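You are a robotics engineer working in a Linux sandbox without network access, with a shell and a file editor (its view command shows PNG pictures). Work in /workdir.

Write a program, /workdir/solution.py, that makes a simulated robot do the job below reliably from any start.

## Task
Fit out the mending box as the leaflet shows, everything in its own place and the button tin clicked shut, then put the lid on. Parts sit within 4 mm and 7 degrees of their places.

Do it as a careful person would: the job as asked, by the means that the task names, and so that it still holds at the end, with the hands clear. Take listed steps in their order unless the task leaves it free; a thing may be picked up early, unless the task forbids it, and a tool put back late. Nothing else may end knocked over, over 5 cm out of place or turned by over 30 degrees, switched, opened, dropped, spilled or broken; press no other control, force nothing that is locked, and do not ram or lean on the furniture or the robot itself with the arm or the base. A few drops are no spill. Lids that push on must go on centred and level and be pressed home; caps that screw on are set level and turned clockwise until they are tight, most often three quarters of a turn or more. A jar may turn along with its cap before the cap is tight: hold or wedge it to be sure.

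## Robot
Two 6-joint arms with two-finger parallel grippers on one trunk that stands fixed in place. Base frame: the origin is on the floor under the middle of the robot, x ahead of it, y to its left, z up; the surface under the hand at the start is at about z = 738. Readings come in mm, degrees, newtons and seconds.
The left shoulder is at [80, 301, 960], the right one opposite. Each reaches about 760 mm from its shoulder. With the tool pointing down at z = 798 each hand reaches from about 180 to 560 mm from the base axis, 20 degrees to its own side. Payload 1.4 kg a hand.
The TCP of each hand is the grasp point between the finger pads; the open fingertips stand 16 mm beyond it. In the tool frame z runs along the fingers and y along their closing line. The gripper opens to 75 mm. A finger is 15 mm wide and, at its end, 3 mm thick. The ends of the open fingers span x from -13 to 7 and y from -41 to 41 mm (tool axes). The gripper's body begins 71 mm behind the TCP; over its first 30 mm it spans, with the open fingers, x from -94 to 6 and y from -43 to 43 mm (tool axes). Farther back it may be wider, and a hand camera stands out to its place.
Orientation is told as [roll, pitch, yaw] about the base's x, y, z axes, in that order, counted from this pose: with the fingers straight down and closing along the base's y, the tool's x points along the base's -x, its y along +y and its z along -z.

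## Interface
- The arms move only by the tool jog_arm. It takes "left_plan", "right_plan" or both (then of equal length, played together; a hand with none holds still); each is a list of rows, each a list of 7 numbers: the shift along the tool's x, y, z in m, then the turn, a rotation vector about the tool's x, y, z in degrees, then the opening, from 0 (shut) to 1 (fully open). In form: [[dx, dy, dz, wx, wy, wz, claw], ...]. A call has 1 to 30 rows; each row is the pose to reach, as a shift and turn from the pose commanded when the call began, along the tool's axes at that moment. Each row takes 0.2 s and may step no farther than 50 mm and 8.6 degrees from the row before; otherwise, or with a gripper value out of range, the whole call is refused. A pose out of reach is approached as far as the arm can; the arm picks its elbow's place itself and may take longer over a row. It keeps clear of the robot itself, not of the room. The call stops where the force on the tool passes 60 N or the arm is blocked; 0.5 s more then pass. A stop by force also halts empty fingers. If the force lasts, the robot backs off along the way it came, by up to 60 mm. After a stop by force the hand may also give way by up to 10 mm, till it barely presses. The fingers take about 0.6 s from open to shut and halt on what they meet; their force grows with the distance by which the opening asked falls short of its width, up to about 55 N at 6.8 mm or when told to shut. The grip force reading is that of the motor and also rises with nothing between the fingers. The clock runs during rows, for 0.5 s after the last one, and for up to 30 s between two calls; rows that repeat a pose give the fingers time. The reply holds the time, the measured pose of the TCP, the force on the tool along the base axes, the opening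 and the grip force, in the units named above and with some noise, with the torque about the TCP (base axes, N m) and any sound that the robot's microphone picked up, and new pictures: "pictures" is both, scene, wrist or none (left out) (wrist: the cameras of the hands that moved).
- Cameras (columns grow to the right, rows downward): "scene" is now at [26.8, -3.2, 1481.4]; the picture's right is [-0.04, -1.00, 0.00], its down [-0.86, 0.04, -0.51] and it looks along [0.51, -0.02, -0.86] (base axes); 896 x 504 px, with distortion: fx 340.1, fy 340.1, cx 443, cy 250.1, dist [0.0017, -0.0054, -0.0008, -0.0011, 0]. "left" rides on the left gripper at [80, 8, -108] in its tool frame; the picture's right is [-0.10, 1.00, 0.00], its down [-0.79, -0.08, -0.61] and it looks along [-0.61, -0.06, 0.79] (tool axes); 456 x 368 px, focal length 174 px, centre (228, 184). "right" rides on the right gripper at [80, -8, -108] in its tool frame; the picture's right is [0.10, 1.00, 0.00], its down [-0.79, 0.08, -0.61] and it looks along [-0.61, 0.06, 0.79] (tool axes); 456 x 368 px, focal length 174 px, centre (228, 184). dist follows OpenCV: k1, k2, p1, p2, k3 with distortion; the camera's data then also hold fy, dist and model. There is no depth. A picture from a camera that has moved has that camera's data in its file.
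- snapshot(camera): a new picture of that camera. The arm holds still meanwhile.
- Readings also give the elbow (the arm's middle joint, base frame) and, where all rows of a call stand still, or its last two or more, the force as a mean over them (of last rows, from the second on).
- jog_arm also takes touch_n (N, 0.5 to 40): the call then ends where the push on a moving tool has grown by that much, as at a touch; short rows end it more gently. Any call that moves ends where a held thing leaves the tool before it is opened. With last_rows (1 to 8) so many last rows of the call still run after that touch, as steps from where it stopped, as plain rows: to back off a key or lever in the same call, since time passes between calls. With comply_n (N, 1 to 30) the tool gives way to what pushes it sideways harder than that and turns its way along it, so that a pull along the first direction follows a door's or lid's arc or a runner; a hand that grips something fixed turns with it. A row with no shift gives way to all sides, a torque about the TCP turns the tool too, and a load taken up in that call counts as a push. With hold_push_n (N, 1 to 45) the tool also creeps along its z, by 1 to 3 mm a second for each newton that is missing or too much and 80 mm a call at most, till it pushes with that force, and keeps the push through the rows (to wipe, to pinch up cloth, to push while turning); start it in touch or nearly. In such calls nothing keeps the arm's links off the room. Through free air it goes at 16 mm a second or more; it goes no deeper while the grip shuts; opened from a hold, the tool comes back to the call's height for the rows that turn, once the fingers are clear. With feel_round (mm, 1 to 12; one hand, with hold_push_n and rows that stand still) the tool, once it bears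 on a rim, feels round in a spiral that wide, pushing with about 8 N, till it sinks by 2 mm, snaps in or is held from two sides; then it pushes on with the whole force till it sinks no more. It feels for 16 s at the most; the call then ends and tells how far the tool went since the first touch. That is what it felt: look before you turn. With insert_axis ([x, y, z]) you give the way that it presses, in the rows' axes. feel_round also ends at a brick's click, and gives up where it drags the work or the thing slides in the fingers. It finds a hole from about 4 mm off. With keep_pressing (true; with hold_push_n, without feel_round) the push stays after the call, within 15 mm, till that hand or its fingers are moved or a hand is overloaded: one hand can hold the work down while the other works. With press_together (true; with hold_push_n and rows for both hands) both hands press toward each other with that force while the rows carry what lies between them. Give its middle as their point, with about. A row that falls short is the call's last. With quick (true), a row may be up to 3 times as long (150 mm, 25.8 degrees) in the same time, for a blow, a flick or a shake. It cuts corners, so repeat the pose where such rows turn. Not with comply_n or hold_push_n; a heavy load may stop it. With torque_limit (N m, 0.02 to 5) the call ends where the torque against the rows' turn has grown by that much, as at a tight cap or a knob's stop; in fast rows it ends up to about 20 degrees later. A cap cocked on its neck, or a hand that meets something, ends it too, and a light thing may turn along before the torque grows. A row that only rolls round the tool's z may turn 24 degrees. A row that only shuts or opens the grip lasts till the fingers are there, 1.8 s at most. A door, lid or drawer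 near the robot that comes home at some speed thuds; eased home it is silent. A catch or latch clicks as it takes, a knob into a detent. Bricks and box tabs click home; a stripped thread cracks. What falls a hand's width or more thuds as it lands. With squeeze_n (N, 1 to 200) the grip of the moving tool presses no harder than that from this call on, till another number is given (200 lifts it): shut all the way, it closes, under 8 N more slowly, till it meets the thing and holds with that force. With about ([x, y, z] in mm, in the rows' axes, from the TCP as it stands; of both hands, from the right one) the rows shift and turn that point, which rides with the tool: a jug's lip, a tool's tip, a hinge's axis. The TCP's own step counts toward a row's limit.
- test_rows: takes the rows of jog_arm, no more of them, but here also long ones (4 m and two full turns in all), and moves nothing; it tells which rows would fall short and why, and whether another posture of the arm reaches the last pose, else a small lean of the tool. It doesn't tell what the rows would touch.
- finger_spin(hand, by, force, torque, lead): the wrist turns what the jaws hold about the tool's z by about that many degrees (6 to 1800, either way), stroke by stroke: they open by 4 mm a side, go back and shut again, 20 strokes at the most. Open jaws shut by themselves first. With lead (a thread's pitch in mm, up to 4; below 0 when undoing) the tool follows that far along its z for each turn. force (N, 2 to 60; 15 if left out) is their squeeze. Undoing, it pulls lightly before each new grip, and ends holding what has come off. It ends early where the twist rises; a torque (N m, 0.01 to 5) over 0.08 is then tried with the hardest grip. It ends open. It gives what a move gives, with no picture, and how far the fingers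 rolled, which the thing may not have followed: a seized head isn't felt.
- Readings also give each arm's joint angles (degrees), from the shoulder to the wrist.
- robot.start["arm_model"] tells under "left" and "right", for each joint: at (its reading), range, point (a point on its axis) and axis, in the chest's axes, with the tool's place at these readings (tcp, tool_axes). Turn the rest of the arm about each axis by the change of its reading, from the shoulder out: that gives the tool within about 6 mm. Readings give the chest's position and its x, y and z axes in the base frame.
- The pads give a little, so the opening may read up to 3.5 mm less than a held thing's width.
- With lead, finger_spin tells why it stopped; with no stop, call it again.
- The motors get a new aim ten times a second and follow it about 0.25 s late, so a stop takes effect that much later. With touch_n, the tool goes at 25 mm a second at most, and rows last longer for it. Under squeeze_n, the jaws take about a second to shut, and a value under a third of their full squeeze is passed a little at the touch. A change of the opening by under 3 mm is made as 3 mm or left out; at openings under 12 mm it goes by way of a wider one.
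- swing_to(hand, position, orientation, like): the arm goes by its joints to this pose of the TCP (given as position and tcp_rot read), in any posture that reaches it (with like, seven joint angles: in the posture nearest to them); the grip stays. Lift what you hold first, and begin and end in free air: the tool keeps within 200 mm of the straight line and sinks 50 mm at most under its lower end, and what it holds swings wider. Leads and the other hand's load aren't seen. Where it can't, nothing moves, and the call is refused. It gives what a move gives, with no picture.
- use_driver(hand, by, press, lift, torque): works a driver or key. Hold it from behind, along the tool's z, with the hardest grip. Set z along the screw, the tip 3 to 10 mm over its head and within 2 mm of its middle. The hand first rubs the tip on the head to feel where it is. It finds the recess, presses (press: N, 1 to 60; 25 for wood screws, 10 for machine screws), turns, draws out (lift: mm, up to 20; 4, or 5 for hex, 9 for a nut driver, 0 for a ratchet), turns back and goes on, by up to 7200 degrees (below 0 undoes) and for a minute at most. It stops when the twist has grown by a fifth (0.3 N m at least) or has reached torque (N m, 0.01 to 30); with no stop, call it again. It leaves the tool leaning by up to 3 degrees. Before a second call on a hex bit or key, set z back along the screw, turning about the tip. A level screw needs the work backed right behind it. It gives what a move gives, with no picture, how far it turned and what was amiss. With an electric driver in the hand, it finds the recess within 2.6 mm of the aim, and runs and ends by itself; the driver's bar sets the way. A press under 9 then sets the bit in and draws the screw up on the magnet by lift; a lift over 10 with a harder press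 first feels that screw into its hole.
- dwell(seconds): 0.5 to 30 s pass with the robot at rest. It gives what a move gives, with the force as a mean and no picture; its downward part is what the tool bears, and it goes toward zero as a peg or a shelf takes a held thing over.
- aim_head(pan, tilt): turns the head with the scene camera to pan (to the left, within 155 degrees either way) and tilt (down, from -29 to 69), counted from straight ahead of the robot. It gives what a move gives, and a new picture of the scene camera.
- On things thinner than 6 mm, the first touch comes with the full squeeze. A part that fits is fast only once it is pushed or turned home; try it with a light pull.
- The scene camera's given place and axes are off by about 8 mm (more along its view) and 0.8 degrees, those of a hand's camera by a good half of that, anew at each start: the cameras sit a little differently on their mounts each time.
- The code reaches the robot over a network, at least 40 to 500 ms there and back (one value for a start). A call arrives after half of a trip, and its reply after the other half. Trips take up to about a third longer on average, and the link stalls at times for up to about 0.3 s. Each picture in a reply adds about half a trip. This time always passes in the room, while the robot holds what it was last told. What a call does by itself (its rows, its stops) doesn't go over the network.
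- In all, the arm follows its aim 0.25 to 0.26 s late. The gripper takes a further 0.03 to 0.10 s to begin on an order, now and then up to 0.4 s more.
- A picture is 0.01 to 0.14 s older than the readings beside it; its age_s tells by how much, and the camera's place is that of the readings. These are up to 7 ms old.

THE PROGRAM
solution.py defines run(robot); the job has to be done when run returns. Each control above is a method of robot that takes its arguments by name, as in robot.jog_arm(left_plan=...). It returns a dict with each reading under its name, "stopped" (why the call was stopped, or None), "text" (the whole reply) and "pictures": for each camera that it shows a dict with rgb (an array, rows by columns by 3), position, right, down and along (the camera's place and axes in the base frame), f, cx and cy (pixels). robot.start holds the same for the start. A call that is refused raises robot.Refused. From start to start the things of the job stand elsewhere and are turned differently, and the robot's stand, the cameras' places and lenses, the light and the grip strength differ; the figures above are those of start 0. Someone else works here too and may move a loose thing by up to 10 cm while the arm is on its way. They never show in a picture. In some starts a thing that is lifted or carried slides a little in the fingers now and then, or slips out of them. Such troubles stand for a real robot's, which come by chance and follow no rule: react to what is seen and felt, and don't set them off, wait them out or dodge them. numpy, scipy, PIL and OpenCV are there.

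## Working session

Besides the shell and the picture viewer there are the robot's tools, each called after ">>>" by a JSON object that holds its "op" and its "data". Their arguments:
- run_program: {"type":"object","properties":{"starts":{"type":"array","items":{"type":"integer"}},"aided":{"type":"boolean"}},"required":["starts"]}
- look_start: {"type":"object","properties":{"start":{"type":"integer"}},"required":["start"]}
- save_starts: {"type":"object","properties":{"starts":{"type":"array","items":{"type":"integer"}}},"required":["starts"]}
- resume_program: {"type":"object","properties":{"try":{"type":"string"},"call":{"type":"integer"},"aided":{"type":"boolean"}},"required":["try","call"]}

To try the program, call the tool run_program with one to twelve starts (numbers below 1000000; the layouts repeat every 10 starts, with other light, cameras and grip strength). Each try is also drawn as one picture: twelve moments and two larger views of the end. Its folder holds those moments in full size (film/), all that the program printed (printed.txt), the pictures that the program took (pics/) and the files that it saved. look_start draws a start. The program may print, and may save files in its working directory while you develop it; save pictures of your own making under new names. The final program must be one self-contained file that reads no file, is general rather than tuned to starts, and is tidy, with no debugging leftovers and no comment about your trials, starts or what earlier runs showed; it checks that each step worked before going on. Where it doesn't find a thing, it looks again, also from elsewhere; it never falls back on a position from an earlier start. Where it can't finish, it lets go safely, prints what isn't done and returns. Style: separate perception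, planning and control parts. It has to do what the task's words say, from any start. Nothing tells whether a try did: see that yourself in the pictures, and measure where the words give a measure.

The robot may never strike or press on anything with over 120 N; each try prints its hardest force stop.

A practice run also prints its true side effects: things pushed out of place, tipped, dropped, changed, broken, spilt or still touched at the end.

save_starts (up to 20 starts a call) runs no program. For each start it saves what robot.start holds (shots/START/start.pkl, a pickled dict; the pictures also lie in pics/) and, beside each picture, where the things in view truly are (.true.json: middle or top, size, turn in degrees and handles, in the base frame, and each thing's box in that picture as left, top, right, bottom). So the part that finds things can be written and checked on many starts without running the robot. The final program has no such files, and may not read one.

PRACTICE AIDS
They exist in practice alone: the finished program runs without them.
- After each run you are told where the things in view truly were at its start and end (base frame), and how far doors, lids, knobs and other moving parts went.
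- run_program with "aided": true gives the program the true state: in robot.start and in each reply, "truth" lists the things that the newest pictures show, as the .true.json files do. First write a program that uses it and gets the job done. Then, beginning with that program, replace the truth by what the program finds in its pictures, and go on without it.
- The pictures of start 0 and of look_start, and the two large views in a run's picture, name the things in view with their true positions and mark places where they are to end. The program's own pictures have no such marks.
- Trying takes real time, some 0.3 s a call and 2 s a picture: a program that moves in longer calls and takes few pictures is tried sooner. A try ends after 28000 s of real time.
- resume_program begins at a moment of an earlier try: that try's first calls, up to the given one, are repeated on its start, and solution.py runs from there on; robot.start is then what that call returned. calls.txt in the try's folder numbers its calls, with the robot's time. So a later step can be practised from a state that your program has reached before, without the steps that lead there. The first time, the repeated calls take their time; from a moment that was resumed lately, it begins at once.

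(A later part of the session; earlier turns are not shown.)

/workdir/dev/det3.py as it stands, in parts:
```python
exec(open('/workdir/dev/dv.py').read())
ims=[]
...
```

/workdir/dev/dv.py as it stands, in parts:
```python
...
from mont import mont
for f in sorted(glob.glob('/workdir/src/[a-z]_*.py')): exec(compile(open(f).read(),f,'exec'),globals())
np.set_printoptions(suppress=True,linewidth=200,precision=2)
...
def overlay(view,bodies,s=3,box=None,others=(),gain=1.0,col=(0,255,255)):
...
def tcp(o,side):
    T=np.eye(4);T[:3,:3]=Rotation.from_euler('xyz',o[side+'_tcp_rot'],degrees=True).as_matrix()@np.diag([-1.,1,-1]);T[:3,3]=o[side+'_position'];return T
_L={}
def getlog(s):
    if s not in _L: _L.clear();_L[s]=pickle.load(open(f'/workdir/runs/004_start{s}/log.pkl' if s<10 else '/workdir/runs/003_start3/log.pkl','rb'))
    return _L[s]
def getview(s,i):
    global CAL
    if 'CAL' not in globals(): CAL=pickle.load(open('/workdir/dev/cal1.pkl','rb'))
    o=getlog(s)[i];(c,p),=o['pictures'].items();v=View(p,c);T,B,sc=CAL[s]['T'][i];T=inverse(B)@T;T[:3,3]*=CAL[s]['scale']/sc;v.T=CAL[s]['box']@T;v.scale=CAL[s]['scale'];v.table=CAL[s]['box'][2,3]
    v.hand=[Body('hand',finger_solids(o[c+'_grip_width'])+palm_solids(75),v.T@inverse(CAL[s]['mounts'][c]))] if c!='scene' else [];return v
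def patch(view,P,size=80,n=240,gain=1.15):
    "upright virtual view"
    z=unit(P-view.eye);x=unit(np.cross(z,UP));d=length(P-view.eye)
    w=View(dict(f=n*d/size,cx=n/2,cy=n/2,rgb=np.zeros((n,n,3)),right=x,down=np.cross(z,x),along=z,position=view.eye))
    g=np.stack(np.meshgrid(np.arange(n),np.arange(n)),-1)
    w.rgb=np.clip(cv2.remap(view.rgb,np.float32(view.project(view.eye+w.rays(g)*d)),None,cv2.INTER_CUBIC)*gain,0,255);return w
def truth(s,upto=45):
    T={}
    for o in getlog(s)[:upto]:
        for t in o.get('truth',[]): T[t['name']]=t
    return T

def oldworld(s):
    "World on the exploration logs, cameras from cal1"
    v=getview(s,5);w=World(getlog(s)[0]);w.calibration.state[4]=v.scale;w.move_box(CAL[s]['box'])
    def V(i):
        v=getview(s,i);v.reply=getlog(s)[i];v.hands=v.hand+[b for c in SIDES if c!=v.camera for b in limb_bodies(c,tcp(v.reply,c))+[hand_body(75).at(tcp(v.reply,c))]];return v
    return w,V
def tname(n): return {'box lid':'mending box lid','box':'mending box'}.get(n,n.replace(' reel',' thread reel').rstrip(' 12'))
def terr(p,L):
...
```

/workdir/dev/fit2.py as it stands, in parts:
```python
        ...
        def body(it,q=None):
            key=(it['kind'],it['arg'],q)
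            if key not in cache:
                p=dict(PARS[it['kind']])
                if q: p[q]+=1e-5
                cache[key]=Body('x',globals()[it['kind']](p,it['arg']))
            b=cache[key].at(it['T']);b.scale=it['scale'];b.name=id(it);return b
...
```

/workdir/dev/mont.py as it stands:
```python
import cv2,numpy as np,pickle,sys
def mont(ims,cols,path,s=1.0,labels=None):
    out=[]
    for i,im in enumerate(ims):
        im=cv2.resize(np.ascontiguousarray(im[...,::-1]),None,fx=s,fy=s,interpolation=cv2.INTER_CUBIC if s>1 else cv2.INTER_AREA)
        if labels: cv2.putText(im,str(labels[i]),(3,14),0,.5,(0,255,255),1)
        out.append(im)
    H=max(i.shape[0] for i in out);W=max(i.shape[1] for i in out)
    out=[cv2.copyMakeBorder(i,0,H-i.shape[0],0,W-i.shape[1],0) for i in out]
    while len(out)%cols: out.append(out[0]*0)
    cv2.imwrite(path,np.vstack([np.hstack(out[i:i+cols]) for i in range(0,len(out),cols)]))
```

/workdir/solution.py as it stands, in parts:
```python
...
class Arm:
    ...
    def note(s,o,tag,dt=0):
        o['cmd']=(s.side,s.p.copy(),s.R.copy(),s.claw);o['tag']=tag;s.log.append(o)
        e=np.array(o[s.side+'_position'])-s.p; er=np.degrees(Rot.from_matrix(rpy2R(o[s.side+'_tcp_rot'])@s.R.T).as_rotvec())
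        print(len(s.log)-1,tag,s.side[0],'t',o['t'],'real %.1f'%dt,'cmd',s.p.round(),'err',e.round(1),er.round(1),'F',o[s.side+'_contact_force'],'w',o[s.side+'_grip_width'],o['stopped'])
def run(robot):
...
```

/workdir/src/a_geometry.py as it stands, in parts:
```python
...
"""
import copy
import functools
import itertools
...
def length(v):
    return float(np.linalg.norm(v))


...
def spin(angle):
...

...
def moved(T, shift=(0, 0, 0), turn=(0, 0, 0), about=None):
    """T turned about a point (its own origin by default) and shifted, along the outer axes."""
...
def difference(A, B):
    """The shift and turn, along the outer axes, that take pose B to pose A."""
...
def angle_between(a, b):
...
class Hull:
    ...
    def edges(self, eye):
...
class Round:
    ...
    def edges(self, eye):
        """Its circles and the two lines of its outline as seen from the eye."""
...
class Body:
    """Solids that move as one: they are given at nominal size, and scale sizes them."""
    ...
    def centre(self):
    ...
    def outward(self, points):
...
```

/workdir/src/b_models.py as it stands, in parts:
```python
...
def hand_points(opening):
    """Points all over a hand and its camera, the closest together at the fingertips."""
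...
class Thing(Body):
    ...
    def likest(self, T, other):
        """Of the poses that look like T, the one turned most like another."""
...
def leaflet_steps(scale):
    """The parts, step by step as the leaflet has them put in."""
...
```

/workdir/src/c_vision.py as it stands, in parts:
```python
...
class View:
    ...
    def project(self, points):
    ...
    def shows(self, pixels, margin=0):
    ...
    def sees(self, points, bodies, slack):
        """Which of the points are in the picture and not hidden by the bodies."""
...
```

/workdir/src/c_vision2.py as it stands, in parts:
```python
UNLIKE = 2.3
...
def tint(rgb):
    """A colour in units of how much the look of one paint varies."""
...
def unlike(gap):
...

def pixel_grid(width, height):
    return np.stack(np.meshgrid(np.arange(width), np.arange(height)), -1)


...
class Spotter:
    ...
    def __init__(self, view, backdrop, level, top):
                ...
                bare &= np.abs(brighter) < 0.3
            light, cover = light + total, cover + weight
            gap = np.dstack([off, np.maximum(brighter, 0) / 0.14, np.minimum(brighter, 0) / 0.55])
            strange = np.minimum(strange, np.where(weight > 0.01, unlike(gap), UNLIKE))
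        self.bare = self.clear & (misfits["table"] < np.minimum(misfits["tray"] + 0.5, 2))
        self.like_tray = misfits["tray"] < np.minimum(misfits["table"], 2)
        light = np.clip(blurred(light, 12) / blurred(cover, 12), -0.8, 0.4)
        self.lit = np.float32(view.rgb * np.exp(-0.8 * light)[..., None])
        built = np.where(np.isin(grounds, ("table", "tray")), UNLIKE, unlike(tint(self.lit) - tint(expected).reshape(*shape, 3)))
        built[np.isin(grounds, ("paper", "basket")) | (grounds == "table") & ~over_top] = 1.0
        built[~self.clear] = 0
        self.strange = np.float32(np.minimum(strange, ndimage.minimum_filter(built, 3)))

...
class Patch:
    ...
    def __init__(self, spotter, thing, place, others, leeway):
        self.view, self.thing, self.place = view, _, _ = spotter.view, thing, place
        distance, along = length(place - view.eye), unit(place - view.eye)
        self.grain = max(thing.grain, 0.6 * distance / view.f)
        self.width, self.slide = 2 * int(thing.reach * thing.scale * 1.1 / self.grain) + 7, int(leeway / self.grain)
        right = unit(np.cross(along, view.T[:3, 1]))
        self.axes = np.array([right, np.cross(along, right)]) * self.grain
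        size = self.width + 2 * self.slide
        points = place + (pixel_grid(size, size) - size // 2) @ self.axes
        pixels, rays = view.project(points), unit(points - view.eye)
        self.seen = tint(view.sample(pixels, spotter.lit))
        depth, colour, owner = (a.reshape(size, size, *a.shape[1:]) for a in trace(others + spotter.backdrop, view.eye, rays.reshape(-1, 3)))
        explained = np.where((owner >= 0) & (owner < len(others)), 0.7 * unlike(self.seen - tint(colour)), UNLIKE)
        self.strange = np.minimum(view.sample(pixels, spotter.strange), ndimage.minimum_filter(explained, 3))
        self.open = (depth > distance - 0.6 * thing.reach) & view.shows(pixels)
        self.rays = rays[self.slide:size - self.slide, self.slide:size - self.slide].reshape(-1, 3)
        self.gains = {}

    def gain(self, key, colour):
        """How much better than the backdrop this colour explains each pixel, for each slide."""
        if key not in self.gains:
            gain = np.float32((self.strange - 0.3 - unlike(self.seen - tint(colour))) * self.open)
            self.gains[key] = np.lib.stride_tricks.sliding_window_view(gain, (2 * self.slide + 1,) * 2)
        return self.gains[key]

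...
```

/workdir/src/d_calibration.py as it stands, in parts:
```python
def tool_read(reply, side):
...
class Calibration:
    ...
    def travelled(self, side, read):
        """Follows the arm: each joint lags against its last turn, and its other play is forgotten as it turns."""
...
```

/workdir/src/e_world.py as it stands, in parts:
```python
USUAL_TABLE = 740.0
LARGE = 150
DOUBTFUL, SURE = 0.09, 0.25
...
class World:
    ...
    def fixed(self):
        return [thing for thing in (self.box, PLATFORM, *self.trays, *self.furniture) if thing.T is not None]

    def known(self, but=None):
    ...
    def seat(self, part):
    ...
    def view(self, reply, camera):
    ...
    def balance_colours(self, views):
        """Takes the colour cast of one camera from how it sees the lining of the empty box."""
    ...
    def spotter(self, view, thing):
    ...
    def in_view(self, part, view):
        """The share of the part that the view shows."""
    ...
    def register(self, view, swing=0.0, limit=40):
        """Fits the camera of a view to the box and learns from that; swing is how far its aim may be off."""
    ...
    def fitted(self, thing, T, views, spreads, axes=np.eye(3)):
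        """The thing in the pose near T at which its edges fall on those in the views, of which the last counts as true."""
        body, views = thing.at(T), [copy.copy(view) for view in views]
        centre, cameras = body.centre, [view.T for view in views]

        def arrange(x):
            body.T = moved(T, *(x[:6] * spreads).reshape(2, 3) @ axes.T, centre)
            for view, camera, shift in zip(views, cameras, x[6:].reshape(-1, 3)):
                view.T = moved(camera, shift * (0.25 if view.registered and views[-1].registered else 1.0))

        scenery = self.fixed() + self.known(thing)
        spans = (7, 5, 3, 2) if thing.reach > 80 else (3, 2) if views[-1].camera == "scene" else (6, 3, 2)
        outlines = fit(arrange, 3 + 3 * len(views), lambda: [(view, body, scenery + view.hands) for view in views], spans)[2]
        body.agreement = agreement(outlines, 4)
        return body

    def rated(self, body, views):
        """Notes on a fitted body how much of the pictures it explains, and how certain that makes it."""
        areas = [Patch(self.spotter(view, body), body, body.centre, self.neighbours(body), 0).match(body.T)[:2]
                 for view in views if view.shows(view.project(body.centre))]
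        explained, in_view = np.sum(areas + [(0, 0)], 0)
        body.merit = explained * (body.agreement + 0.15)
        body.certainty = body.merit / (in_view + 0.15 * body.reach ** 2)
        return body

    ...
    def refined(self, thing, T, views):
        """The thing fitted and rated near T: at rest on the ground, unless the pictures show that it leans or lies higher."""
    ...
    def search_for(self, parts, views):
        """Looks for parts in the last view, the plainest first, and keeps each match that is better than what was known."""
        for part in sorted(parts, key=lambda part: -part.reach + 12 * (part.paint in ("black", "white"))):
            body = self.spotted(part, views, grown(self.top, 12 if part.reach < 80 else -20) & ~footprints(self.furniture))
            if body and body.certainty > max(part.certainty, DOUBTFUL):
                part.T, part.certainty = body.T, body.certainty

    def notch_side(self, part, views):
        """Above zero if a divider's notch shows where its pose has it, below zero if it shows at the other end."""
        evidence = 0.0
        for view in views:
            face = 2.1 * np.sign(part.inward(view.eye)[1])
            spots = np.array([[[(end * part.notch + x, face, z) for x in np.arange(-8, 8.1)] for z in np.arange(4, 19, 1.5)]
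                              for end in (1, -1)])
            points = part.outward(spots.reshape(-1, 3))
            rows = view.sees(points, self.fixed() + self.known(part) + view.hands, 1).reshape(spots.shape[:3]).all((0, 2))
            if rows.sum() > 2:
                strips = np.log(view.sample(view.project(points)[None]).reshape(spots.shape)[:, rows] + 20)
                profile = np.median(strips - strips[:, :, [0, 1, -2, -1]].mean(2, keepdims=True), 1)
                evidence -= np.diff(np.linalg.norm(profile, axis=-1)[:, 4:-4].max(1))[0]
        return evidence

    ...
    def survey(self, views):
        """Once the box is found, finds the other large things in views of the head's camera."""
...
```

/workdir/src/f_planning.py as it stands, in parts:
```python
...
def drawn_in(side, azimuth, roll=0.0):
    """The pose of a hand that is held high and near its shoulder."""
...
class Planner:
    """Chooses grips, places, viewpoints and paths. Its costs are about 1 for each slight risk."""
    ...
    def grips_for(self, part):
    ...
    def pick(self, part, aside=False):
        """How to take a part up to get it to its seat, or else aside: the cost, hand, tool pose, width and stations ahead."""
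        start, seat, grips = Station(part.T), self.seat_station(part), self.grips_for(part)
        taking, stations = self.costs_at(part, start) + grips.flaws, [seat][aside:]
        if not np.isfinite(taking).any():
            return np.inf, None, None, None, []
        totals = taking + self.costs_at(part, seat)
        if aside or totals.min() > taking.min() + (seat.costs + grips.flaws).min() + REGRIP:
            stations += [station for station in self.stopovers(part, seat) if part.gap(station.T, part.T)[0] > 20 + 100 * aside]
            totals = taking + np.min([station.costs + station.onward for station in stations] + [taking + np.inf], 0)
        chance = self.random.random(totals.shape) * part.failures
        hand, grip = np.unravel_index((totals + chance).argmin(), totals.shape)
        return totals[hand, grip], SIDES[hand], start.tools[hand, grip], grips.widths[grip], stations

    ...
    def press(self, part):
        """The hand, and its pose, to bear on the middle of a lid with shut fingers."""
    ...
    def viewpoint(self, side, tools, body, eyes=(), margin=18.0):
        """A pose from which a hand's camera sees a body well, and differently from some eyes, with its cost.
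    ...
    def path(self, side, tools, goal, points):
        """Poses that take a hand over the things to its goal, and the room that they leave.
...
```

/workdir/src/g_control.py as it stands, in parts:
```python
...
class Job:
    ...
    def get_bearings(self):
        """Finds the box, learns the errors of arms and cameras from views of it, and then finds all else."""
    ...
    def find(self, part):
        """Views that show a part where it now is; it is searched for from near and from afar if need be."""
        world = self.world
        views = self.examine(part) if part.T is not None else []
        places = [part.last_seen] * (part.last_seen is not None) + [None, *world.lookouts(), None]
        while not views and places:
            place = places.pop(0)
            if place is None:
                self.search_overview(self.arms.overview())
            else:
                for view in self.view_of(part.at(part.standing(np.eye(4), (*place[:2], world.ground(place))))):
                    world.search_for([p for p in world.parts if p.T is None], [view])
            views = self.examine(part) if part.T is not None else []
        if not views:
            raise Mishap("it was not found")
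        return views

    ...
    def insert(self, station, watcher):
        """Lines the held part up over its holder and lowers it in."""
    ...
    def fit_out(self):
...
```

```bash
cd /workdir && cat > dev/wrap.py <<'E'


# ---------------- DEV WRAPPER ----------------
import os,sys,time,pickle,traceback,io
np.set_printoptions(suppress=True,linewidth=220,precision=1)
cv2.setNumThreads(1)
_G=globals()
class _P(pickle.Pickler):
    def persistent_id(s,o):
        if isinstance(o,type) and _G.get(o.__name__) is o and o.__module__==Body.__module__: return o.__name__
        if o is PLATFORM: return 'PLATFORM'
class _U(pickle.Unpickler):
    def persistent_load(s,n): return _G[n]
class D: n=0;log=None;depth=0;truth={};job=None;t0=time.time();pics=True;rt=0;fresh={}
def LOG(*a): print(f'{D.n:4d} {D.rt:5.0f}s '+' '*D.depth,*a,file=D.log,flush=True)
def _tn(n): return {'box lid':'mending box lid','box':'mending box'}.get(n,n.replace(' reel',' thread reel').rstrip(' 12'))
def _st(p):
    if p is None or p.T is None: return 'None'
    L=D.truth.get(_tn(p.name),[]);s=f'{p.centre.round(1)} tilt {angle_between(p.T[:3,2],UP):.0f} cert {p.certainty:.2f}'
    if L: s+=f" terr {min((p.centre-t['centre'] for t in L),key=length).round(1)}"+('' if D.fresh[_tn(p.name)]==D.n else '(old)')
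    return s
def _pack(o):
    o=dict(o);o['pictures']={c:{**p,'rgb':cv2.imencode('.png',np.asarray(p['rgb']),[cv2.IMWRITE_PNG_COMPRESSION,1])[1]} for c,p in (o.get('pictures') or {}).items()};return o
def _unpack(o):
    o=dict(o);o['pictures']={c:{**p,'rgb':cv2.imdecode(p['rgb'],1)} for c,p in o['pictures'].items()};return o
def _seen(name,kw,o):
    D.n+=1;D.rt=o['t'];T={}
    for t in o.get('truth') or []: T.setdefault(t['name'],[]).append(t);D.fresh[t['name']]=D.n
    D.truth.update(T)
    sides=[c for c in SIDES if c+'_plan' in kw];c=sides[-1] if sides else 'left'
    extra=[l for l in o['text'].split('\n') if not l.startswith(('t:','left_','right_','chest','head','left joints allow','right joints allow','pictures','truth')) and 'pics/' not in l]
    LOG('.',name[:3],''.join(x[0] for x in sides),len(kw.get(c+'_plan',[])),{k:(np.round(v,2).tolist() if isinstance(v,list) else v) for k,v in kw.items() if '_plan' not in k} or '',o[c+'_position'],'F',o[c+'_contact_force'],'w',o[c+'_grip_width'],' | '.join(extra).replace('the force on the tool changed by as much as was asked; the commanded pose now lies on the row\'s line, as far along as the tool got','touch')[:400])
class Rec:
    def __init__(s,r): s.r,s.start,s.Refused,s.f=r,r.start,r.Refused,open('rec.pkl','wb');pickle.dump((D.n,'start',{},_pack(r.start)),s.f)
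    def __getattr__(s,name):
        def call(**kw):
            o=getattr(s.r,name)(**kw);_seen(name,kw,o);pickle.dump((D.n,name,kw,_pack(o)),s.f);s.f.flush();return o
        return call
def _ov(tag,body,views,world):
    if not D.pics or body is None or body.T is None or not views: return
    ims=[]
    for v in views[-3:]:
        c=v.project(body.centre).clip(0,v.size);r=float(np.clip(1.5*body.reach*v.f/length(body.centre-v.eye),30,190));s=150/r
        M=np.array([[s,0,150-c[0]*s],[0,s,150-c[1]*s]]);im=cv2.warpAffine(np.clip(v.rgb*1.15,0,255).astype(np.uint8),M,(300,300),flags=cv2.INTER_CUBIC)
        w=body.outward(body.edges(v.eye)[0]);w=w[v.sees(w,[body]+world.fixed()+world.known(body)+v.hands,.3)]
        for p in v.project(w): cv2.circle(im,tuple(np.int32((M@[*p,1])*16).tolist()),10,(0,255,255),-1,cv2.LINE_AA,4)
        ims.append(im)
    im=np.hstack(ims)[...,::-1].copy();cv2.putText(im,f'{D.n} {tag} {body.name}',(3,14),0,.5,(0,255,255),1)
    os.makedirs('ov',exist_ok=True);cv2.imwrite(f"ov/{D.n:04d}_{tag}_{body.name.replace(' ','_')}.jpg",im)
def _hook(cls,name,after=None,before=None):
    f=getattr(cls,name)
    def g(s,*a,**k):
        if before: before(s,*a,**k)
        t=time.process_time();D.depth+=1
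        try: r=f(s,*a,**k)
        except Mishap as e:
            if not hasattr(e,'told'): e.told=1;LOG('MISHAP',name,e)
            raise
        finally: D.depth-=1
        m=after and after(s,r,*a,**k)
        if m: LOG(name,m,f'[{time.process_time()-t:.1f}s]')
        return r
    setattr(cls,name,g)
def _tl(T): return 'None' if T is None else f'{T[:3,3].round()} tilt {angle_between(T[:3,2],-UP):.0f}'
def _ck(s,part):
    r=s.arms.robot;s.arms.robot=None
    if D.pics:
        with open(f'ck{D.n}.pkl','wb') as f: _P(f).dump((D.n,s,D.truth,D.fresh))
    s.arms.robot=r;LOG('ATTEMPT',part.name,part.failures,f'real {time.time()-D.t0:.0f} cpu {time.process_time():.0f}')
    if os.path.exists('/workdir/STOP') or os.path.exists('STOP') or part.name==STOP_AT: raise KeyboardInterrupt
exec(open('/workdir/dev/hooks.py').read())
_run=run
def _load(path,robot):
    D.n,job,D.truth,D.fresh=_U(open(path,'rb')).load();job.arms.robot=robot;return job
def run(robot):
    D.log=open('log.txt','w');init=Job.__init__
    def keep(s,r):
        if RESUME: s.__dict__.update(_load(RESUME,r).__dict__);s.arms.reply=r.start;Job.get_bearings=lambda s:None;refresh(s)
        else: init(s,r)
        D.job=s
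    Job.__init__=keep
    try: _run(Rec(robot))
    except KeyboardInterrupt: print('stopped')
    except Exception: traceback.print_exc(file=D.log);print(traceback.format_exc()[-500:])
    LOG('END',[p.name for p in D.job.world.parts if not p.seated],f'real {time.time()-D.t0:.0f} cpu {time.process_time():.0f}')
def refresh(job):
    "take new models into a checkpoint"
    for p,q in zip(job.world.parts,sum(leaflet_steps(job.world.box.scale),[])):
        p.__dict__.update({k:v for k,v in q.__dict__.items() if k not in('T','certainty','seated','failures','last_seen') or not hasattr(p,k)})
    job.planner.grips={}
E
cat > dev/hooks.py <<'E'
_hook(World,'register',lambda s,r,v,*a:f'{v.camera} agr {v.agreement:.2f} surprise {v.surprise:.1f} box {s.calibration["box"]} scale {s.box.scale:.3f}')
_hook(World,'review',lambda s,r,p,V:_ov('review',p,V,s) or f'{p.name} {r} {_st(p)}')
_hook(World,'search_for',lambda s,r,P,V:''.join(f'\n            {p.name} {_st(p)}' for p in P))
_hook(World,'notch_side',lambda s,r,p,V:f'{r:.2f}')
_hook(World,'survey',lambda s,r,V:str([(b.name,b.centre.round().tolist()) for b in s.fixed()+s.known()]))
_hook(World,'in_hand',lambda s,r,p,T,V:_ov('held',r or p,V,s) or (f'{p.name} agr {r.agreement:.2f} moved(tool) {(difference(r.T,p.T).reshape(2,3)@T[:3,:3]).ravel()} off seat {difference(p.likest(r.T,s.seat(p)),s.seat(p))} {_st(r)}' if r else 'NONE'))
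_hook(World,'check_seat',lambda s,r,p,V:_ov('seat',p,V,s) or f'{p.name} {r} '+('None' if p.T is None else f'off {difference(p.likest(p.T,s.seat(p)),s.seat(p))} {_st(p)}'))
_hook(Planner,'pick',lambda s,r,p,*a:f'{p.name} cost {r[0]:.1f} {r[1]} {_tl(r[2])} width {r[3]} stations {len(r[4])}')
_hook(Planner,'put',lambda s,r,p,*a:f'cost {r[0]:.1f} {_tl(r[2])} '+(f'onward {r[1].onward:.1f} tilt {angle_between(r[1].T[:3,2],UP):.0f}' if r[1] else ''))
_hook(Planner,'hindrance',lambda s,r,p:r and r.name)
_hook(Planner,'viewpoint',lambda s,r,side,*a:f'{side} cost {r[0]:.1f} {_tl(r[1])}')
_hook(Planner,'path',lambda s,r,side,*a:r[1]<=18 and f'{side} room {r[1]:.0f}')
_hook(Arms,'lower',lambda s,r,*a:f'{r:.1f}')
for _n in('take','bring','insert','set_down','press_home','check','find','recover','advance'): _hook(Job,_n,before=lambda s,*a,_n=_n:LOG('>',_n))
_hook(Job,'attempt',before=_ck)
E
cat > dev/build.py <<'E'
"build.py final | build.py [stop=NAME] [resume=runs/x/ckN.pkl]"
import sys,glob,os
s=''.join(open(f).read() for f in sorted(glob.glob('/workdir/src/[a-z]_*.py')))
a=dict(x.split('=',1) for x in sys.argv[1:] if '=' in x)
if 'final' not in sys.argv:
    s=s.replace('import copy\n',"import os;os.environ['OMP_NUM_THREADS']=os.environ['OPENBLAS_NUM_THREADS']='1';import copy\n",1)
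    s+=f"\nSTOP_AT={a.get('stop')!r};RESUME={a.get('resume') and os.path.abspath(a['resume'])!r}\n"+open('/workdir/dev/wrap.py').read().replace("exec(open('/workdir/dev/hooks.py').read())",open('/workdir/dev/hooks.py').read())
    if 'extra' in a: s+='\n'+open(a['extra']).read()
compile(s,'solution.py','exec');open('/workdir/solution.py','w').write(s);print(len(s.split('\n')),'lines')
E
cat > dev/rp.py <<'E'
"exec this: replay helpers.  job=replay('006_start5',ck=None,until=N)"
exec(open('/workdir/dev/dv.py').read())
STOP_AT=RESUME=None
exec(compile(open('/workdir/dev/wrap.py').read(),'/workdir/dev/wrap.py','exec'))
D.pics=False;D.log=sys.stdout
def rdir(run): return sorted(glob.glob(f'/workdir/runs/{run}*'),key=len)[0]
@functools.lru_cache(2)
def records(run):
    R={};f=open(rdir(run)+'/rec.pkl','rb')
    try:
        while True: r=pickle.load(f);R[r[0]]=r[1:]
    except Exception: return R
def reply(run,n): return _unpack(records(run)[n][2])
class End(BaseException): pass
class Replay:
    Refused=ValueError
    def __init__(s,run,until): s.run,s.until,s.start=run,until,reply(run,0)
    def __getattr__(s,name):
        def call(**kw):
            if D.n>=s.until or D.n+1 not in records(s.run): raise End
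            n0,k0,o=records(s.run)[D.n+1]
            if n0!=name or set(k0)!=set(kw): LOG('DIVERGED',n0,list(k0),name,list(kw));raise End
            o=_unpack(o);_seen(name,kw,o);return o
        return call
def ckpt(run,n):
    c=max(k for k in (int(os.path.basename(f)[2:-4]) for f in glob.glob(rdir(run)+'/ck*.pkl')) if k<=n)
    job=_load(f'{rdir(run)}/ck{c}.pkl',Replay(run,n));refresh(job);return job
def replay(run,until,fresh=False):
    try:
        if fresh: D.n=0;job=Job(Replay(run,until));job.get_bearings()
        else: job=ckpt(run,until-1)
        job.fit_out()
    except End: pass
    return job
def forward(job,run,upto):
    "advance the calibration through recorded calls without replaying decisions; returns {n:[views]}"
    V={};w=job.world
    for n in range(D.n+1,upto+1):
        o=reply(run,n);D.n=n;job.arms.reply=o
        for t in o.get('truth') or []: D.truth[t['name']]=[u for u in o['truth'] if u['name']==t['name']];D.fresh[t['name']]=n
        for c in SIDES: w.calibration.travelled(c,tool_read(o,c))
        for c in o['pictures']:
            v=w.view(o,c);V.setdefault(n,[]).append(v)
            if c!='scene' and length(v.eye-w.box.centre)<400 and v.shows(v.project(w.box.centre)): w.register(v)
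    return V
E
cat > /tmp/t.py <<'E'
exec(open('/workdir/dev/rp.py').read())
s=int(sys.argv[1])
w,V=oldworld(s);S=[w.view(getlog(s)[i],'scene') for i in (3,4)];w.balance_colours(S)
for v in S:w.register(v,2,np.inf)
w.survey(S)
D.log=open('/dev/null','w')
for v in S:w.search_for([p for p in w.parts if p.certainty<SURE],[v])
D.log=sys.stdout
pl=Planner(w);tools={c:drawn_in(c,0) for c in SIDES}
for p in w.parts:
    if p.T is not None:
        t=time.time();print(len(pl.grips_for(p).poses),round(time.time()-t,1),end='');r=pl.pick(p)
    p.T=w.seat(p);p.seated=True
    if p.lid: print(_tl(pl.press(p)[1]))
t=time.time();c,T=pl.viewpoint('left',tools,w.parts[3]);pl.path('left',tools,T,hand_points(75)[::2]);print(time.time()-t)
E
python /tmp/t.py 3 2>&1 | cut -c1-170
```

```text
   0     0s  register scene agr 0.78 surprise 1.0 box [ 401.9    8.5  743.2 -109.6] scale 1.014 [0.5s]
   0     0s  register scene agr 0.79 surprise 5.9 box [ 404.9   12.8  747.  -109.6] scale 1.002 [0.4s]
   0     0s  survey [('box', [405.0, 13.0, 775.0]), ('platform', [-74.0, 0.0, 867.0]), ('notions tray', [474.0, 322.0, 766.0]), ('tray', [326.0, -295.0, 753.0]), ('leafle
961 0.3   0     0s  pick long divider cost 3.1 right [ 342. -235.  791.] tilt 7 width 4.006598260386576 stations 1 [0.1s]
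1410 0.3   0     0s  pick short divider 1 cost 3.1 right [ 350. -181.  791.] tilt 0 width 4.006598260386576 stations 1 [0.0s]
1410 0.3   0     0s  pick short divider 2 cost 1.7 right [ 360. -212.  791.] tilt 0 width 4.006598260386576 stations 1 [0.0s]
558 0.1   0     0s  pick white reel cost 2.1 left [485. 212. 804.] tilt 8 width 26.042888692512744 stations 1 [1.8s]
558 0.1   0     0s  pick yellow reel cost 1.8 left [436. 218. 804.] tilt 0 width 26.042888692512744 stations 1 [1.8s]
558 0.1   0     0s  pick red reel cost 4.0 left [681. 287. 792.] tilt 38 width 26.042888692512744 stations 1 [1.5s]
558 0.1   0     0s  pick green reel cost 2.4 left [521. 338. 803.] tilt 22 width 26.042888692512744 stations 1 [2.1s]
558 0.1   0     0s  pick blue reel cost 2.4 left [584. 235. 803.] tilt 23 width 26.042888692512744 stations 1 [1.7s]
558 0.1   0     0s  pick black reel cost 11.8 left [774. 330. 794.] tilt 60 width 26.042888692512744 stations 36 [7.1s]
530 0.1   0     0s  pick green needle case cost 3.5 left [426. 321. 811.] tilt 0 width 16.026393041546303 stations 1 [0.8s]
530 0.1   0     0s  pick purple needle case cost 1.9 left [486. 451. 811.] tilt 8 width 16.026393041546303 stations 1 [0.8s]
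348 0.1   0     0s  pick gold thimble cost 17.8 left [381. 230. 774.] tilt 11 width 18.53051695428791 stations 71 [4.5s]
348 0.1   0     0s  pick silver thimble cost 35.7 left [456. 433. 778.] tilt 45 width 18.53051695428791 stations 71 [4.4s]
384 0.1   0     0s  pick button tin cost 2.0 left [505. 276. 790.] tilt 15 width 44.57340564680066 stations 1 [0.6s]
384 0.1   0     0s  pick pin cushion cost 3.2 left [537. 404. 791.] tilt 7 width 52.08577738502549 stations 1 [0.5s]
371 0.0   0     0s  pick tin lid cost 5.0 left [391. 446. 773.] tilt 0 width 49.581653472283875 stations 1 [0.5s]
[357.  31. 819.] tilt 0
192 0.1   0     0s  pick darning mushroom cost 1.6 left [444. 360. 808.] tilt 15 width 42.06928173405905 stations 1 [0.2s]
1152 0.2   0     0s  pick tape measure cost 3.7 left [360. 340. 797.] tilt 0 width 18.02969217173959 stations 1 [0.2s]
477 0.3   0     0s  pick box lid cost 0.9 right [ 312. -345.  814.] tilt 7 width 13.021444346256372 stations 1 [0.0s]
[404.  14. 872.] tilt 10
   0     0s  viewpoint left cost 2.1 [533. 118. 866.] tilt 22 [0.1s]
0.08375430107116699
```

```bash
cd /workdir && python dev/build.py stop="black reel"
```

```text
2225 lines
```

>>> {"op": "run_program", "data": {"starts": [3], "aided": true}}

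```text
start 3: the program ran to its end; ended at 994 s after 373 calls; force stops 0; side effects: none; picture: runs/007_start3/film.png
truly, at the start (base frame, mm): mending box middle [407.0, 14.0, 772.0], turned -109.0 degrees; long divider middle [347.0, -236.0, 770.0], turned -16.0 degrees; short divider middle [319.0, -171.0, 770.0], turned -16.0 degrees; short divider middle [398.0, -222.0, 770.0], turned -16.0 degrees; mending box lid middle [315.0, -347.0, 781.0], turned -16.0 degrees; white thread reel middle [489.0, 215.0, 775.0], turned -105.0 degrees; yellow thread reel middle [439.0, 221.0, 775.0], turned -150.0 degrees; red thread reel middle [688.0, 293.0, 769.0], turned 36.0 degrees; green thread reel middle [524.0, 346.0, 775.0], turned -105.0 degrees; blue thread reel middle [591.0, 238.0, 775.0], turned 166.0 degrees; black thread reel middle [788.0, 337.0, 769.0], turned 4.0 degrees; gold thimble middle [382.0, 233.0, 758.0], turned 164.0 degrees; silver thimble middle [428.0, 469.0, 760.0], turned 7.0 degrees; green needle case middle [427.0, 325.0, 781.0], turned 15.0 degrees; purple needle case middle [490.0, 456.0, 781.0], turned -76.0 degrees; pin cushion middle [541.0, 411.0, 776.0], turned -105.0 degrees
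truly, at the end (base frame, mm): mending box middle [407.0, 14.0, 772.0], turned -109.0 degrees; long divider middle [347.0, -236.0, 770.0], turned -16.0 degrees; short divider middle [319.0, -171.0, 770.0], turned -16.0 degrees; short divider middle [398.0, -222.0, 770.0], turned -16.0 degrees; mending box lid middle [315.0, -347.0, 781.0], turned -16.0 degrees; white thread reel middle [489.0, 215.0, 775.0], turned -105.0 degrees; yellow thread reel middle [439.0, 221.0, 775.0], turned -150.0 degrees; red thread reel middle [688.0, 293.0, 769.0], turned 36.0 degrees; green thread reel middle [524.0, 346.0, 775.0], turned -105.0 degrees; blue thread reel middle [591.0, 238.0, 775.0], turned 166.0 degrees; black thread reel middle [788.0, 337.0, 769.0], turned 4.0 degrees; gold thimble middle [382.0, 233.0, 758.0], turned 164.0 degrees; silver thimble middle [428.0, 469.0, 760.0], turned 7.0 degrees; green needle case middle [427.0, 325.0, 781.0], turned 15.0 degrees; purple needle case middle [490.0, 456.0, 781.0], turned -76.0 degrees; pin cushion middle [541.0, 411.0, 776.0], turned -105.0 degrees
stopped
```

```bash
cd /workdir; grep -v ' \. jog' runs/007_start3/log.txt | head -90 | cut -c1-170; grep MISHAP runs/007_start3/log.txt | cut -c12- | sort | uniq -c; sed -n 1,3p runs/007_start3/log.txt
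```

```text
   6    16s  . aim  0 {'pan': 30, 'tilt': 56} [72.1, 571.7, 973.3] F [0.6, 0.7, 1.0] w 75.0 
   7    18s  . aim  0 {'pan': -15, 'tilt': 56} [72.1, 571.7, 973.3] F [-0.4, 0.4, 0.7] w 75.0 
   7    18s  register scene agr 0.79 surprise 1.2 box [ 400.5    7.   741.8 -109.5] scale 1.015 [0.4s]
   7    18s  register scene agr 0.79 surprise 6.1 box [ 405.    12.7  745.9 -109.6] scale 1.002 [0.4s]
   7    18s  survey [('box', [405.0, 13.0, 774.0]), ('platform', [-74.0, 0.0, 867.0]), ('notions tray', [474.0, 322.0, 765.0]), ('tray', [327.0, -296.0, 752.0]), ('leafle
   7    18s  viewpoint right cost 2.9 [399.  49. 870.] tilt 28 [0.0s]
  10    48s  viewpoint right cost 3.5 [442.  30. 878.] tilt 21 [0.0s]
  12    53s  viewpoint right cost 4.2 [347.  72. 865.] tilt 47 [0.0s]
  14    59s  register right agr 0.77 surprise 2.4 box [ 405.    12.   746.9 -109.6] scale 1.002 [0.4s]
  14    59s  register right agr 0.79 surprise 6.4 box [ 406.4   13.7  744.6 -109.4] scale 1.005 [0.5s]
  14    59s  register right agr 0.84 surprise 49.0 box [ 409.9   13.9  739.7 -109.4] scale 1.013 [0.5s]
  14    59s  viewpoint right cost 4.4 [409.  32. 882.] tilt 34 [0.0s]
  17    69s  register right agr 0.79 surprise 21.3 box [ 411.1   14.3  738.8 -109.4] scale 1.016 [0.5s]
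  17    69s  viewpoint right cost 6.2 [452.  15. 901.] tilt 20 [0.0s]
  19    73s  register right agr 0.77 surprise 13.5 box [ 411.3   14.4  738.8 -109.4] scale 1.017 [0.5s]
  19    73s  viewpoint right cost 6.3 [398.  23. 859.] tilt 63 [0.0s]
  22    84s  register right agr 0.80 surprise 35.8 box [ 411.1   14.   740.5 -109.4] scale 1.016 [0.5s]
  22    84s  viewpoint right cost 6.1 [415.  44. 852.] tilt 33 [0.0s]
  25    92s  register right agr 0.77 surprise 2.8 box [ 411.4   13.9  740.3 -109.4] scale 1.017 [0.5s]
  25    92s  viewpoint left cost 4.6 [498. 170. 876.] tilt 33 [0.0s]
  28   103s  viewpoint left cost 5.1 [304.  40. 911.] tilt 69 [0.0s]
  28   103s  path left room 17 [0.1s]
  34   121s  viewpoint left cost 3.6 [417.  32. 882.] tilt 27 [0.0s]
  37   131s  register left agr 0.79 surprise 3.3 box [ 410.5   14.1  740.3 -109.4] scale 1.015 [0.5s]
  37   131s  register left agr 0.85 surprise 6.8 box [ 410.    14.6  741.  -109.3] scale 1.014 [0.5s]
  37   131s  register left agr 0.81 surprise 12.5 box [ 409.7   14.9  741.4 -109.3] scale 1.013 [0.5s]
  37   131s  viewpoint left cost 4.6 [434. -30. 854.] tilt 41 [0.0s]
  39   137s  register left agr 0.82 surprise 10.1 box [ 410.1   14.8  741.3 -109.3] scale 1.014 [0.5s]
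  39   137s  viewpoint left cost 4.4 [378.  -9. 854.] tilt 25 [0.0s]
  42   149s  register left agr 0.79 surprise 5.9 box [ 410.1   15.   741.2 -109.3] scale 1.014 [0.4s]
  42   149s  viewpoint left cost 5.7 [397. -18. 865.] tilt 9 [0.0s]
  44   152s  register left agr 0.82 surprise 11.9 box [ 410.    15.   741.3 -109.3] scale 1.014 [0.5s]
  44   152s  viewpoint left cost 6.6 [372.   5. 847.] tilt 50 [0.0s]
  47   160s  register left agr 0.75 surprise 3.2 box [ 409.9   15.   741.3 -109.3] scale 1.014 [0.5s]
  47   160s  survey [('box', [410.0, 15.0, 770.0]), ('platform', [-74.0, 0.0, 867.0]), ('notions tray', [479.0, 328.0, 760.0]), ('tray', [333.0, -297.0, 747.0]), ('leafle
  47   160s  search_for 
            long divider [ 349.  -236.8  768.5] tilt 0 cert 0.42 terr [ 2.  -0.8 -1.5]
            short divider 1 [ 321.5 -171.6  768.6] tilt 0 cert 0.45 terr [ 2.5 -0.6 -1.4]
            short divider 2 [ 399.6 -222.5  768.5] tilt 0 cert 0.42 terr [ 1.6 -0.5 -1.5]
            white reel [491.  216.1 773.7] tilt 0 cert 0.39 terr [ 2.   1.1 -1.3]
            yellow reel [440.6 222.4 773.7] tilt 0 cert 0.63 terr [ 1.6  1.4 -1.3]
            red reel [689.7 294.6 767.5] tilt 0 cert 0.52 terr [ 1.7  1.6 -1.5]
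            green reel [525.2 347.1 773.7] tilt 0 cert 0.40 terr [ 1.2  1.1 -1.3]
            blue reel [593.1 240.1 773.6] tilt 0 cert 0.42 terr [ 2.1  2.1 -1.4]
            black reel [788.8 338.1 767.6] tilt 0 cert 0.41 terr [ 0.8  1.1 -1.4]
            green needle case [428.9 326.8 779.3] tilt 0 cert 0.56 terr [ 1.9  1.8 -1.7]
            purple needle case [490.7 457.8 779.3] tilt 0 cert 0.59 terr [ 0.7  1.8 -1.7]
            gold thimble [382.9 233.6 756.3] tilt 94 cert 0.23 terr [ 0.9  0.6 -1.7]
            silver thimble [429.8 298.6 758.7] tilt 180 cert 0.13 terr [   1.8 -170.4   -1.3]
            button tin [509.7 281.7 770.5] tilt 0 cert 0.23
            pin cushion [543.2 413.  774.3] tilt 0 cert 0.48 terr [ 2.2  2.  -1.7]
            tin lid [394.  452.6 753.2] tilt 0 cert 0.75
            darning mushroom [450.1 366.6 780. ] tilt 0 cert 0.68
            tape measure [362.9 345.8 773.1] tilt 90 cert 0.58
            box lid [ 318.5 -348.5  779.2] tilt 0 cert 0.52 terr [ 3.5 -1.5 -1.8] [11.8s]
  47   160s  search_for 
            gold thimble [384.7 234.4 756.4] tilt 94 cert 0.23 terr [ 2.7  1.4 -1.6]
            silver thimble [429.8 298.6 758.7] tilt 180 cert 0.13 terr [   1.8 -170.4   -1.3]
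            button tin [510.4 282.2 770.4] tilt 0 cert 0.23 [1.1s]
  47   160s  ATTEMPT long divider 0 real 162 cpu 49
  47   160s   > advance
  47   160s    > find
  47   160s     viewpoint right cost 2.3 [ 366. -191.  851.] tilt 37 [0.1s]
  49   188s     register right agr 0.88 surprise 13.0 box [ 409.9   15.   741.3 -109.3] scale 1.014 [0.2s]
  49   188s     review long divider False None [1.5s]
  49   188s     viewpoint left cost 10.5 [343. -22. 879.] tilt 58 [0.0s]
  49   188s     viewpoint right cost 2.9 [ 345. -231.  846.] tilt 51 [0.0s]
  51   194s     register right agr 0.83 surprise 4.7 box [ 409.9   15.   741.3 -109.3] scale 1.014 [0.2s]
  51   194s     search_for 
            long divider None [1.6s]
  57   220s     . aim  0 {'pan': 30, 'tilt': 56} [62.6, 578.5, 974.3] F [-0.3, 0.9, 0.4] w 75.0 
  58   222s     . aim  0 {'pan': -15, 'tilt': 56} [62.6, 578.5, 974.3] F [-0.6, 0.6, 0.3] w 75.0 
  58   222s     search_for 
            long divider [ 348.8 -236.8  768.5] tilt 0 cert 0.41 terr [ 1.8 -0.8 -1.5]
            gold thimble [384.7 234.4 756.4] tilt 94 cert 0.23 terr [ 2.7  1.4 -1.6]
            silver thimble [429.8 298.6 758.7] tilt 180 cert 0.13 terr [   1.8 -170.4   -1.3]
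            button tin [510.4 282.2 770.4] tilt 0 cert 0.23 [2.7s]
  58   222s     search_for 
            gold thimble [384.7 234.4 756.4] tilt 94 cert 0.23 terr [ 2.7  1.4 -1.6]
            silver thimble [429.8 298.6 758.7] tilt 180 cert 0.13 terr [   1.8 -170.4   -1.3]
            button tin [510.4 282.2 770.4] tilt 0 cert 0.23 [1.2s]
  58   222s     viewpoint right cost 3.2 [ 344. -217.  865.] tilt 25 [0.1s]
  61   234s     register right agr 0.86 surprise 1.9 box [ 409.9   15.   741.3 -109.3] scale 1.014 [0.2s]
  61   234s     review long divider False None [1.3s]
  61   234s     viewpoint left cost 2.4 [618. 393. 852.] tilt 32 [0.1s]
  61   234s     viewpoint right cost 5.0 [525. 230. 958.] tilt 67 [0.0s]
  64   245s     search_for 
            long divider None [1.9s]
  64   245s     viewpoint left cost 2.3 [439. 317. 831.] tilt 38 [0.1s]
  64   245s     viewpoint right cost 2.8 [325. 288. 839.] tilt 37 [0.1s]
     21      MISHAP find it was not found
   1     1s  . jog l 3  [329.1, 261.9, 973.7] F [1.0, -0.8, -0.3] w 75.0 
   2     7s  . jog l 24  [89.9, 570.0, 973.0] F [0.2, 0.1, 0.5] w 75.0 
   3     8s  . jog l 1  [72.2, 571.6, 973.3] F [0.4, 1.3, 0.7] w 75.0 
```

```bash
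cd /workdir && cat > /tmp/t.py <<'E'
exec(open('/workdir/dev/rp.py').read())
D.log=open('/dev/null','w')
job=ckpt('007',47);w=job.world;p=w.parts[0];V=forward(job,'007',61);ims=[]
for n in (49,61):
    v=V[n][0];b=w.refined(p,p.T,[v]);print(b.agreement,b.certainty,b.merit,_st(b),w.in_view(p,v))
    ims+=[overlay(v,[b]+w.trays,1.5,others=v.hands),cv2.resize(np.uint8(np.dstack([v.spotter.strange*110]*3)),None,fx=1.5,fy=1.5)]
mont(ims,2,'v/a.png')
E
python /tmp/t.py
```

```text
0.875 0.023172226316793325 212.60942651036078 [ 349.1 -236.   767.6] tilt 0 cert 0.02 terr [ 2.1  0.  -2.4] 1.0
0.8333333333333334 -0.04522444892054793 -393.2317137463075 [ 349.  -236.2  767.8] tilt 0 cert -0.05 terr [ 2.  -0.2 -2.2] 0.96875
```

View /workdir/v/a.png

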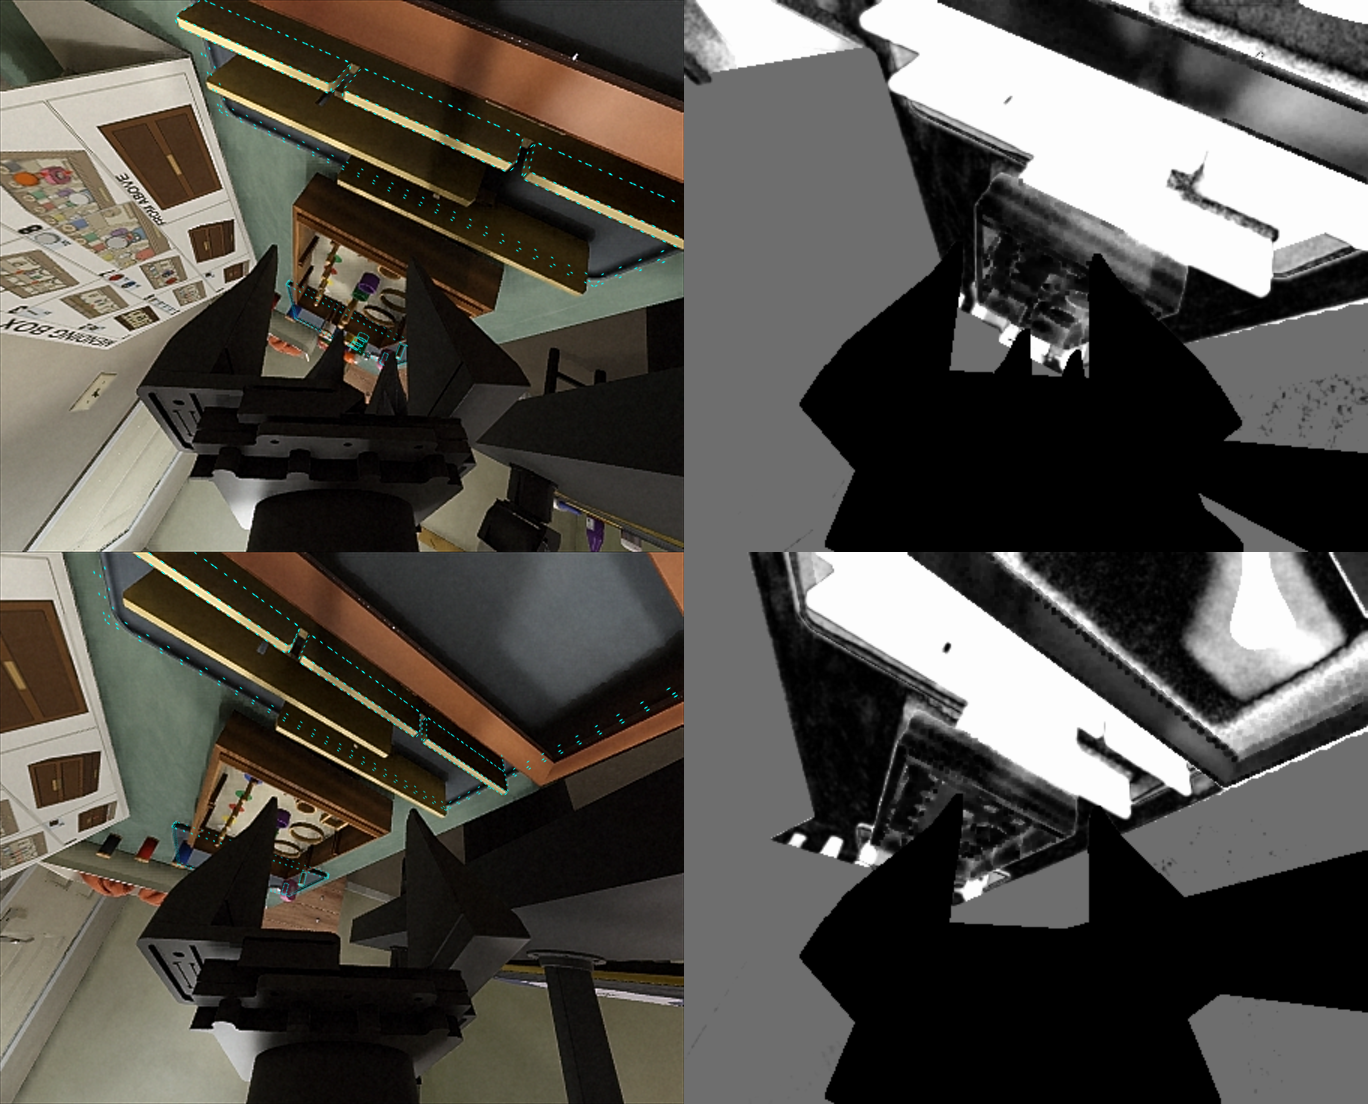

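```bash
cd /workdir && python - <<'E'
import sys;sys.path.insert(0,'/workdir/dev');from ed import *
sub('c_vision2.py','''def pixel_grid(''','''def unlike_paint(seen, expected):
    """How badly a tint fits an expected one; it may well be darker, for lying in a shadow."""
    gap = seen - expected
    gap[..., 2] = np.maximum(gap[..., 2], 0.6 * gap[..., 2])
    return unlike(gap)


def pixel_grid(''','unlike(tint(self.lit) - tint(expected).reshape(*shape, 3))','unlike_paint(tint(self.lit), tint(expected).reshape(*shape, 3))',
'unlike(self.seen - tint(colour)), UNLIKE','unlike_paint(self.seen, tint(colour)), UNLIKE','unlike(self.seen - tint(colour))) *','unlike_paint(self.seen, tint(colour))) *')
sub('e_world.py','''        body.merit = explained * (body.agreement + 0.15)
''','''        if body.reach > LONG:
            explained = max(explained, in_view * (body.agreement - 0.45))
        body.merit = explained * (body.agreement + 0.15)
''','LARGE = 150','LONG, LARGE = 80, 150','thing.reach > 80 else','thing.reach > LONG else','part.reach < 80 else','part.reach < LONG else',
'12 * (part.paint in ("black", "white"))','{"black": 11, "white": 12}.get(part.paint, 0)','np.arange(4, 19, 1.5)','np.arange(13, 20.1)')
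sub('/workdir/dev/wrap.py',"e.told=1;LOG('MISHAP',name,e)","e.told=1;LOG('MISHAP',name,e);D.bad+=1","class D: n=0;","class D: bad=0;n=0;","or part.name==STOP_AT:","or part.name==STOP_AT or D.bad>=MAXBAD:",
"        def call(**kw):\n","        def call(**kw):\n            if os.path.exists('/workdir/STOP') or time.time()-D.t0>MAXT: raise KeyboardInterrupt\n")
sub('/workdir/dev/build.py','STOP_AT={',"MAXT={a.get('maxt',5000)};MAXBAD={a.get('bad',4)};STOP_AT={")
sub('/workdir/dev/rp.py','STOP_AT=RESUME=None','STOP_AT=RESUME=None;MAXBAD=99')
sub('/workdir/dev/hooks.py',"''.join(f'\\n            {p.name} {_st(p)}' for p in P))","' '.join(_sh(p) for p in P))","_hook(World,'register'","""def _sh(p):
    L=D.truth.get(_tn(p.name));e=min(length(p.centre-t['centre']) for t in L) if L and p.T is not None else 0
    return ''.join(x[:3].capitalize() for x in p.name.replace('needle ','').split())+f':{p.certainty*100:.0f}'+f'!{e:.0f}'*(e>7)
_hook(World,'register'""")
E
cat > /tmp/t.py <<'E'
exec(open('/workdir/dev/rp.py').read())
D.log=open('/dev/null','w')
job=ckpt('007',47);w=job.world;V=forward(job,'007',200);ims=[]
for n,(v,) in V.items():
  if v.camera=='right' and length(v.eye-w.parts[1].centre)<260 and len(ims)<10:
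    for p in w.parts[1:3]:
        b=w.refined(p,p.T,[v]);b.T=p.likest(b.T,p.T) if b.T[0,0]>0 else b.T@spin(180);e=w.notch_side(b,[v]);print(n,round(b.agreement,2),_st(b),round(w.in_view(p,v),2),round(e,2))
        ims.append(np.uint8(patch(v,b.outward((0,0,15)),90,240,2).rgb))
mont(ims,5,'v/a.png')
E
python /tmp/t.py
```

```text
49 0.75 [ 321.2 -170.8  767.8] tilt 0 cert 0.23 terr [ 2.2  0.2 -2.2] 0.75 2.15
49 0.74 [ 400.4 -222.9  768.6] tilt 0 cert 0.21 terr [ 2.4 -0.9 -1.4] 0.88 0.96
51 0.82 [ 321.2 -171.6  768.4] tilt 0 cert 0.29 terr [ 2.2 -0.6 -1.6] 0.33 0.0
51 0.89 [ 397.8 -222.4  768.3] tilt 0 cert 0.38 terr [-0.2 -0.4 -1.7] 0.17 0.0
61 0.71 [ 319.9 -170.5  767.8] tilt 0 cert 0.19 terr [ 0.9  0.5 -2.2] 0.75 1.08
61 0.67 [ 398.2 -222.1  768.3] tilt 0 cert 0.15 terr [ 0.2 -0.1 -1.7] 1.0 1.06
72 0.0 [ 321.6 -171.6  768.6] tilt 0 cert 0.00 terr [ 2.6 -0.6 -1.4] 0.0 0.0
72 0.0 [ 399.6 -222.4  768.6] tilt 0 cert 0.00 terr [ 1.6 -0.4 -1.4] 0.0 0.0
```

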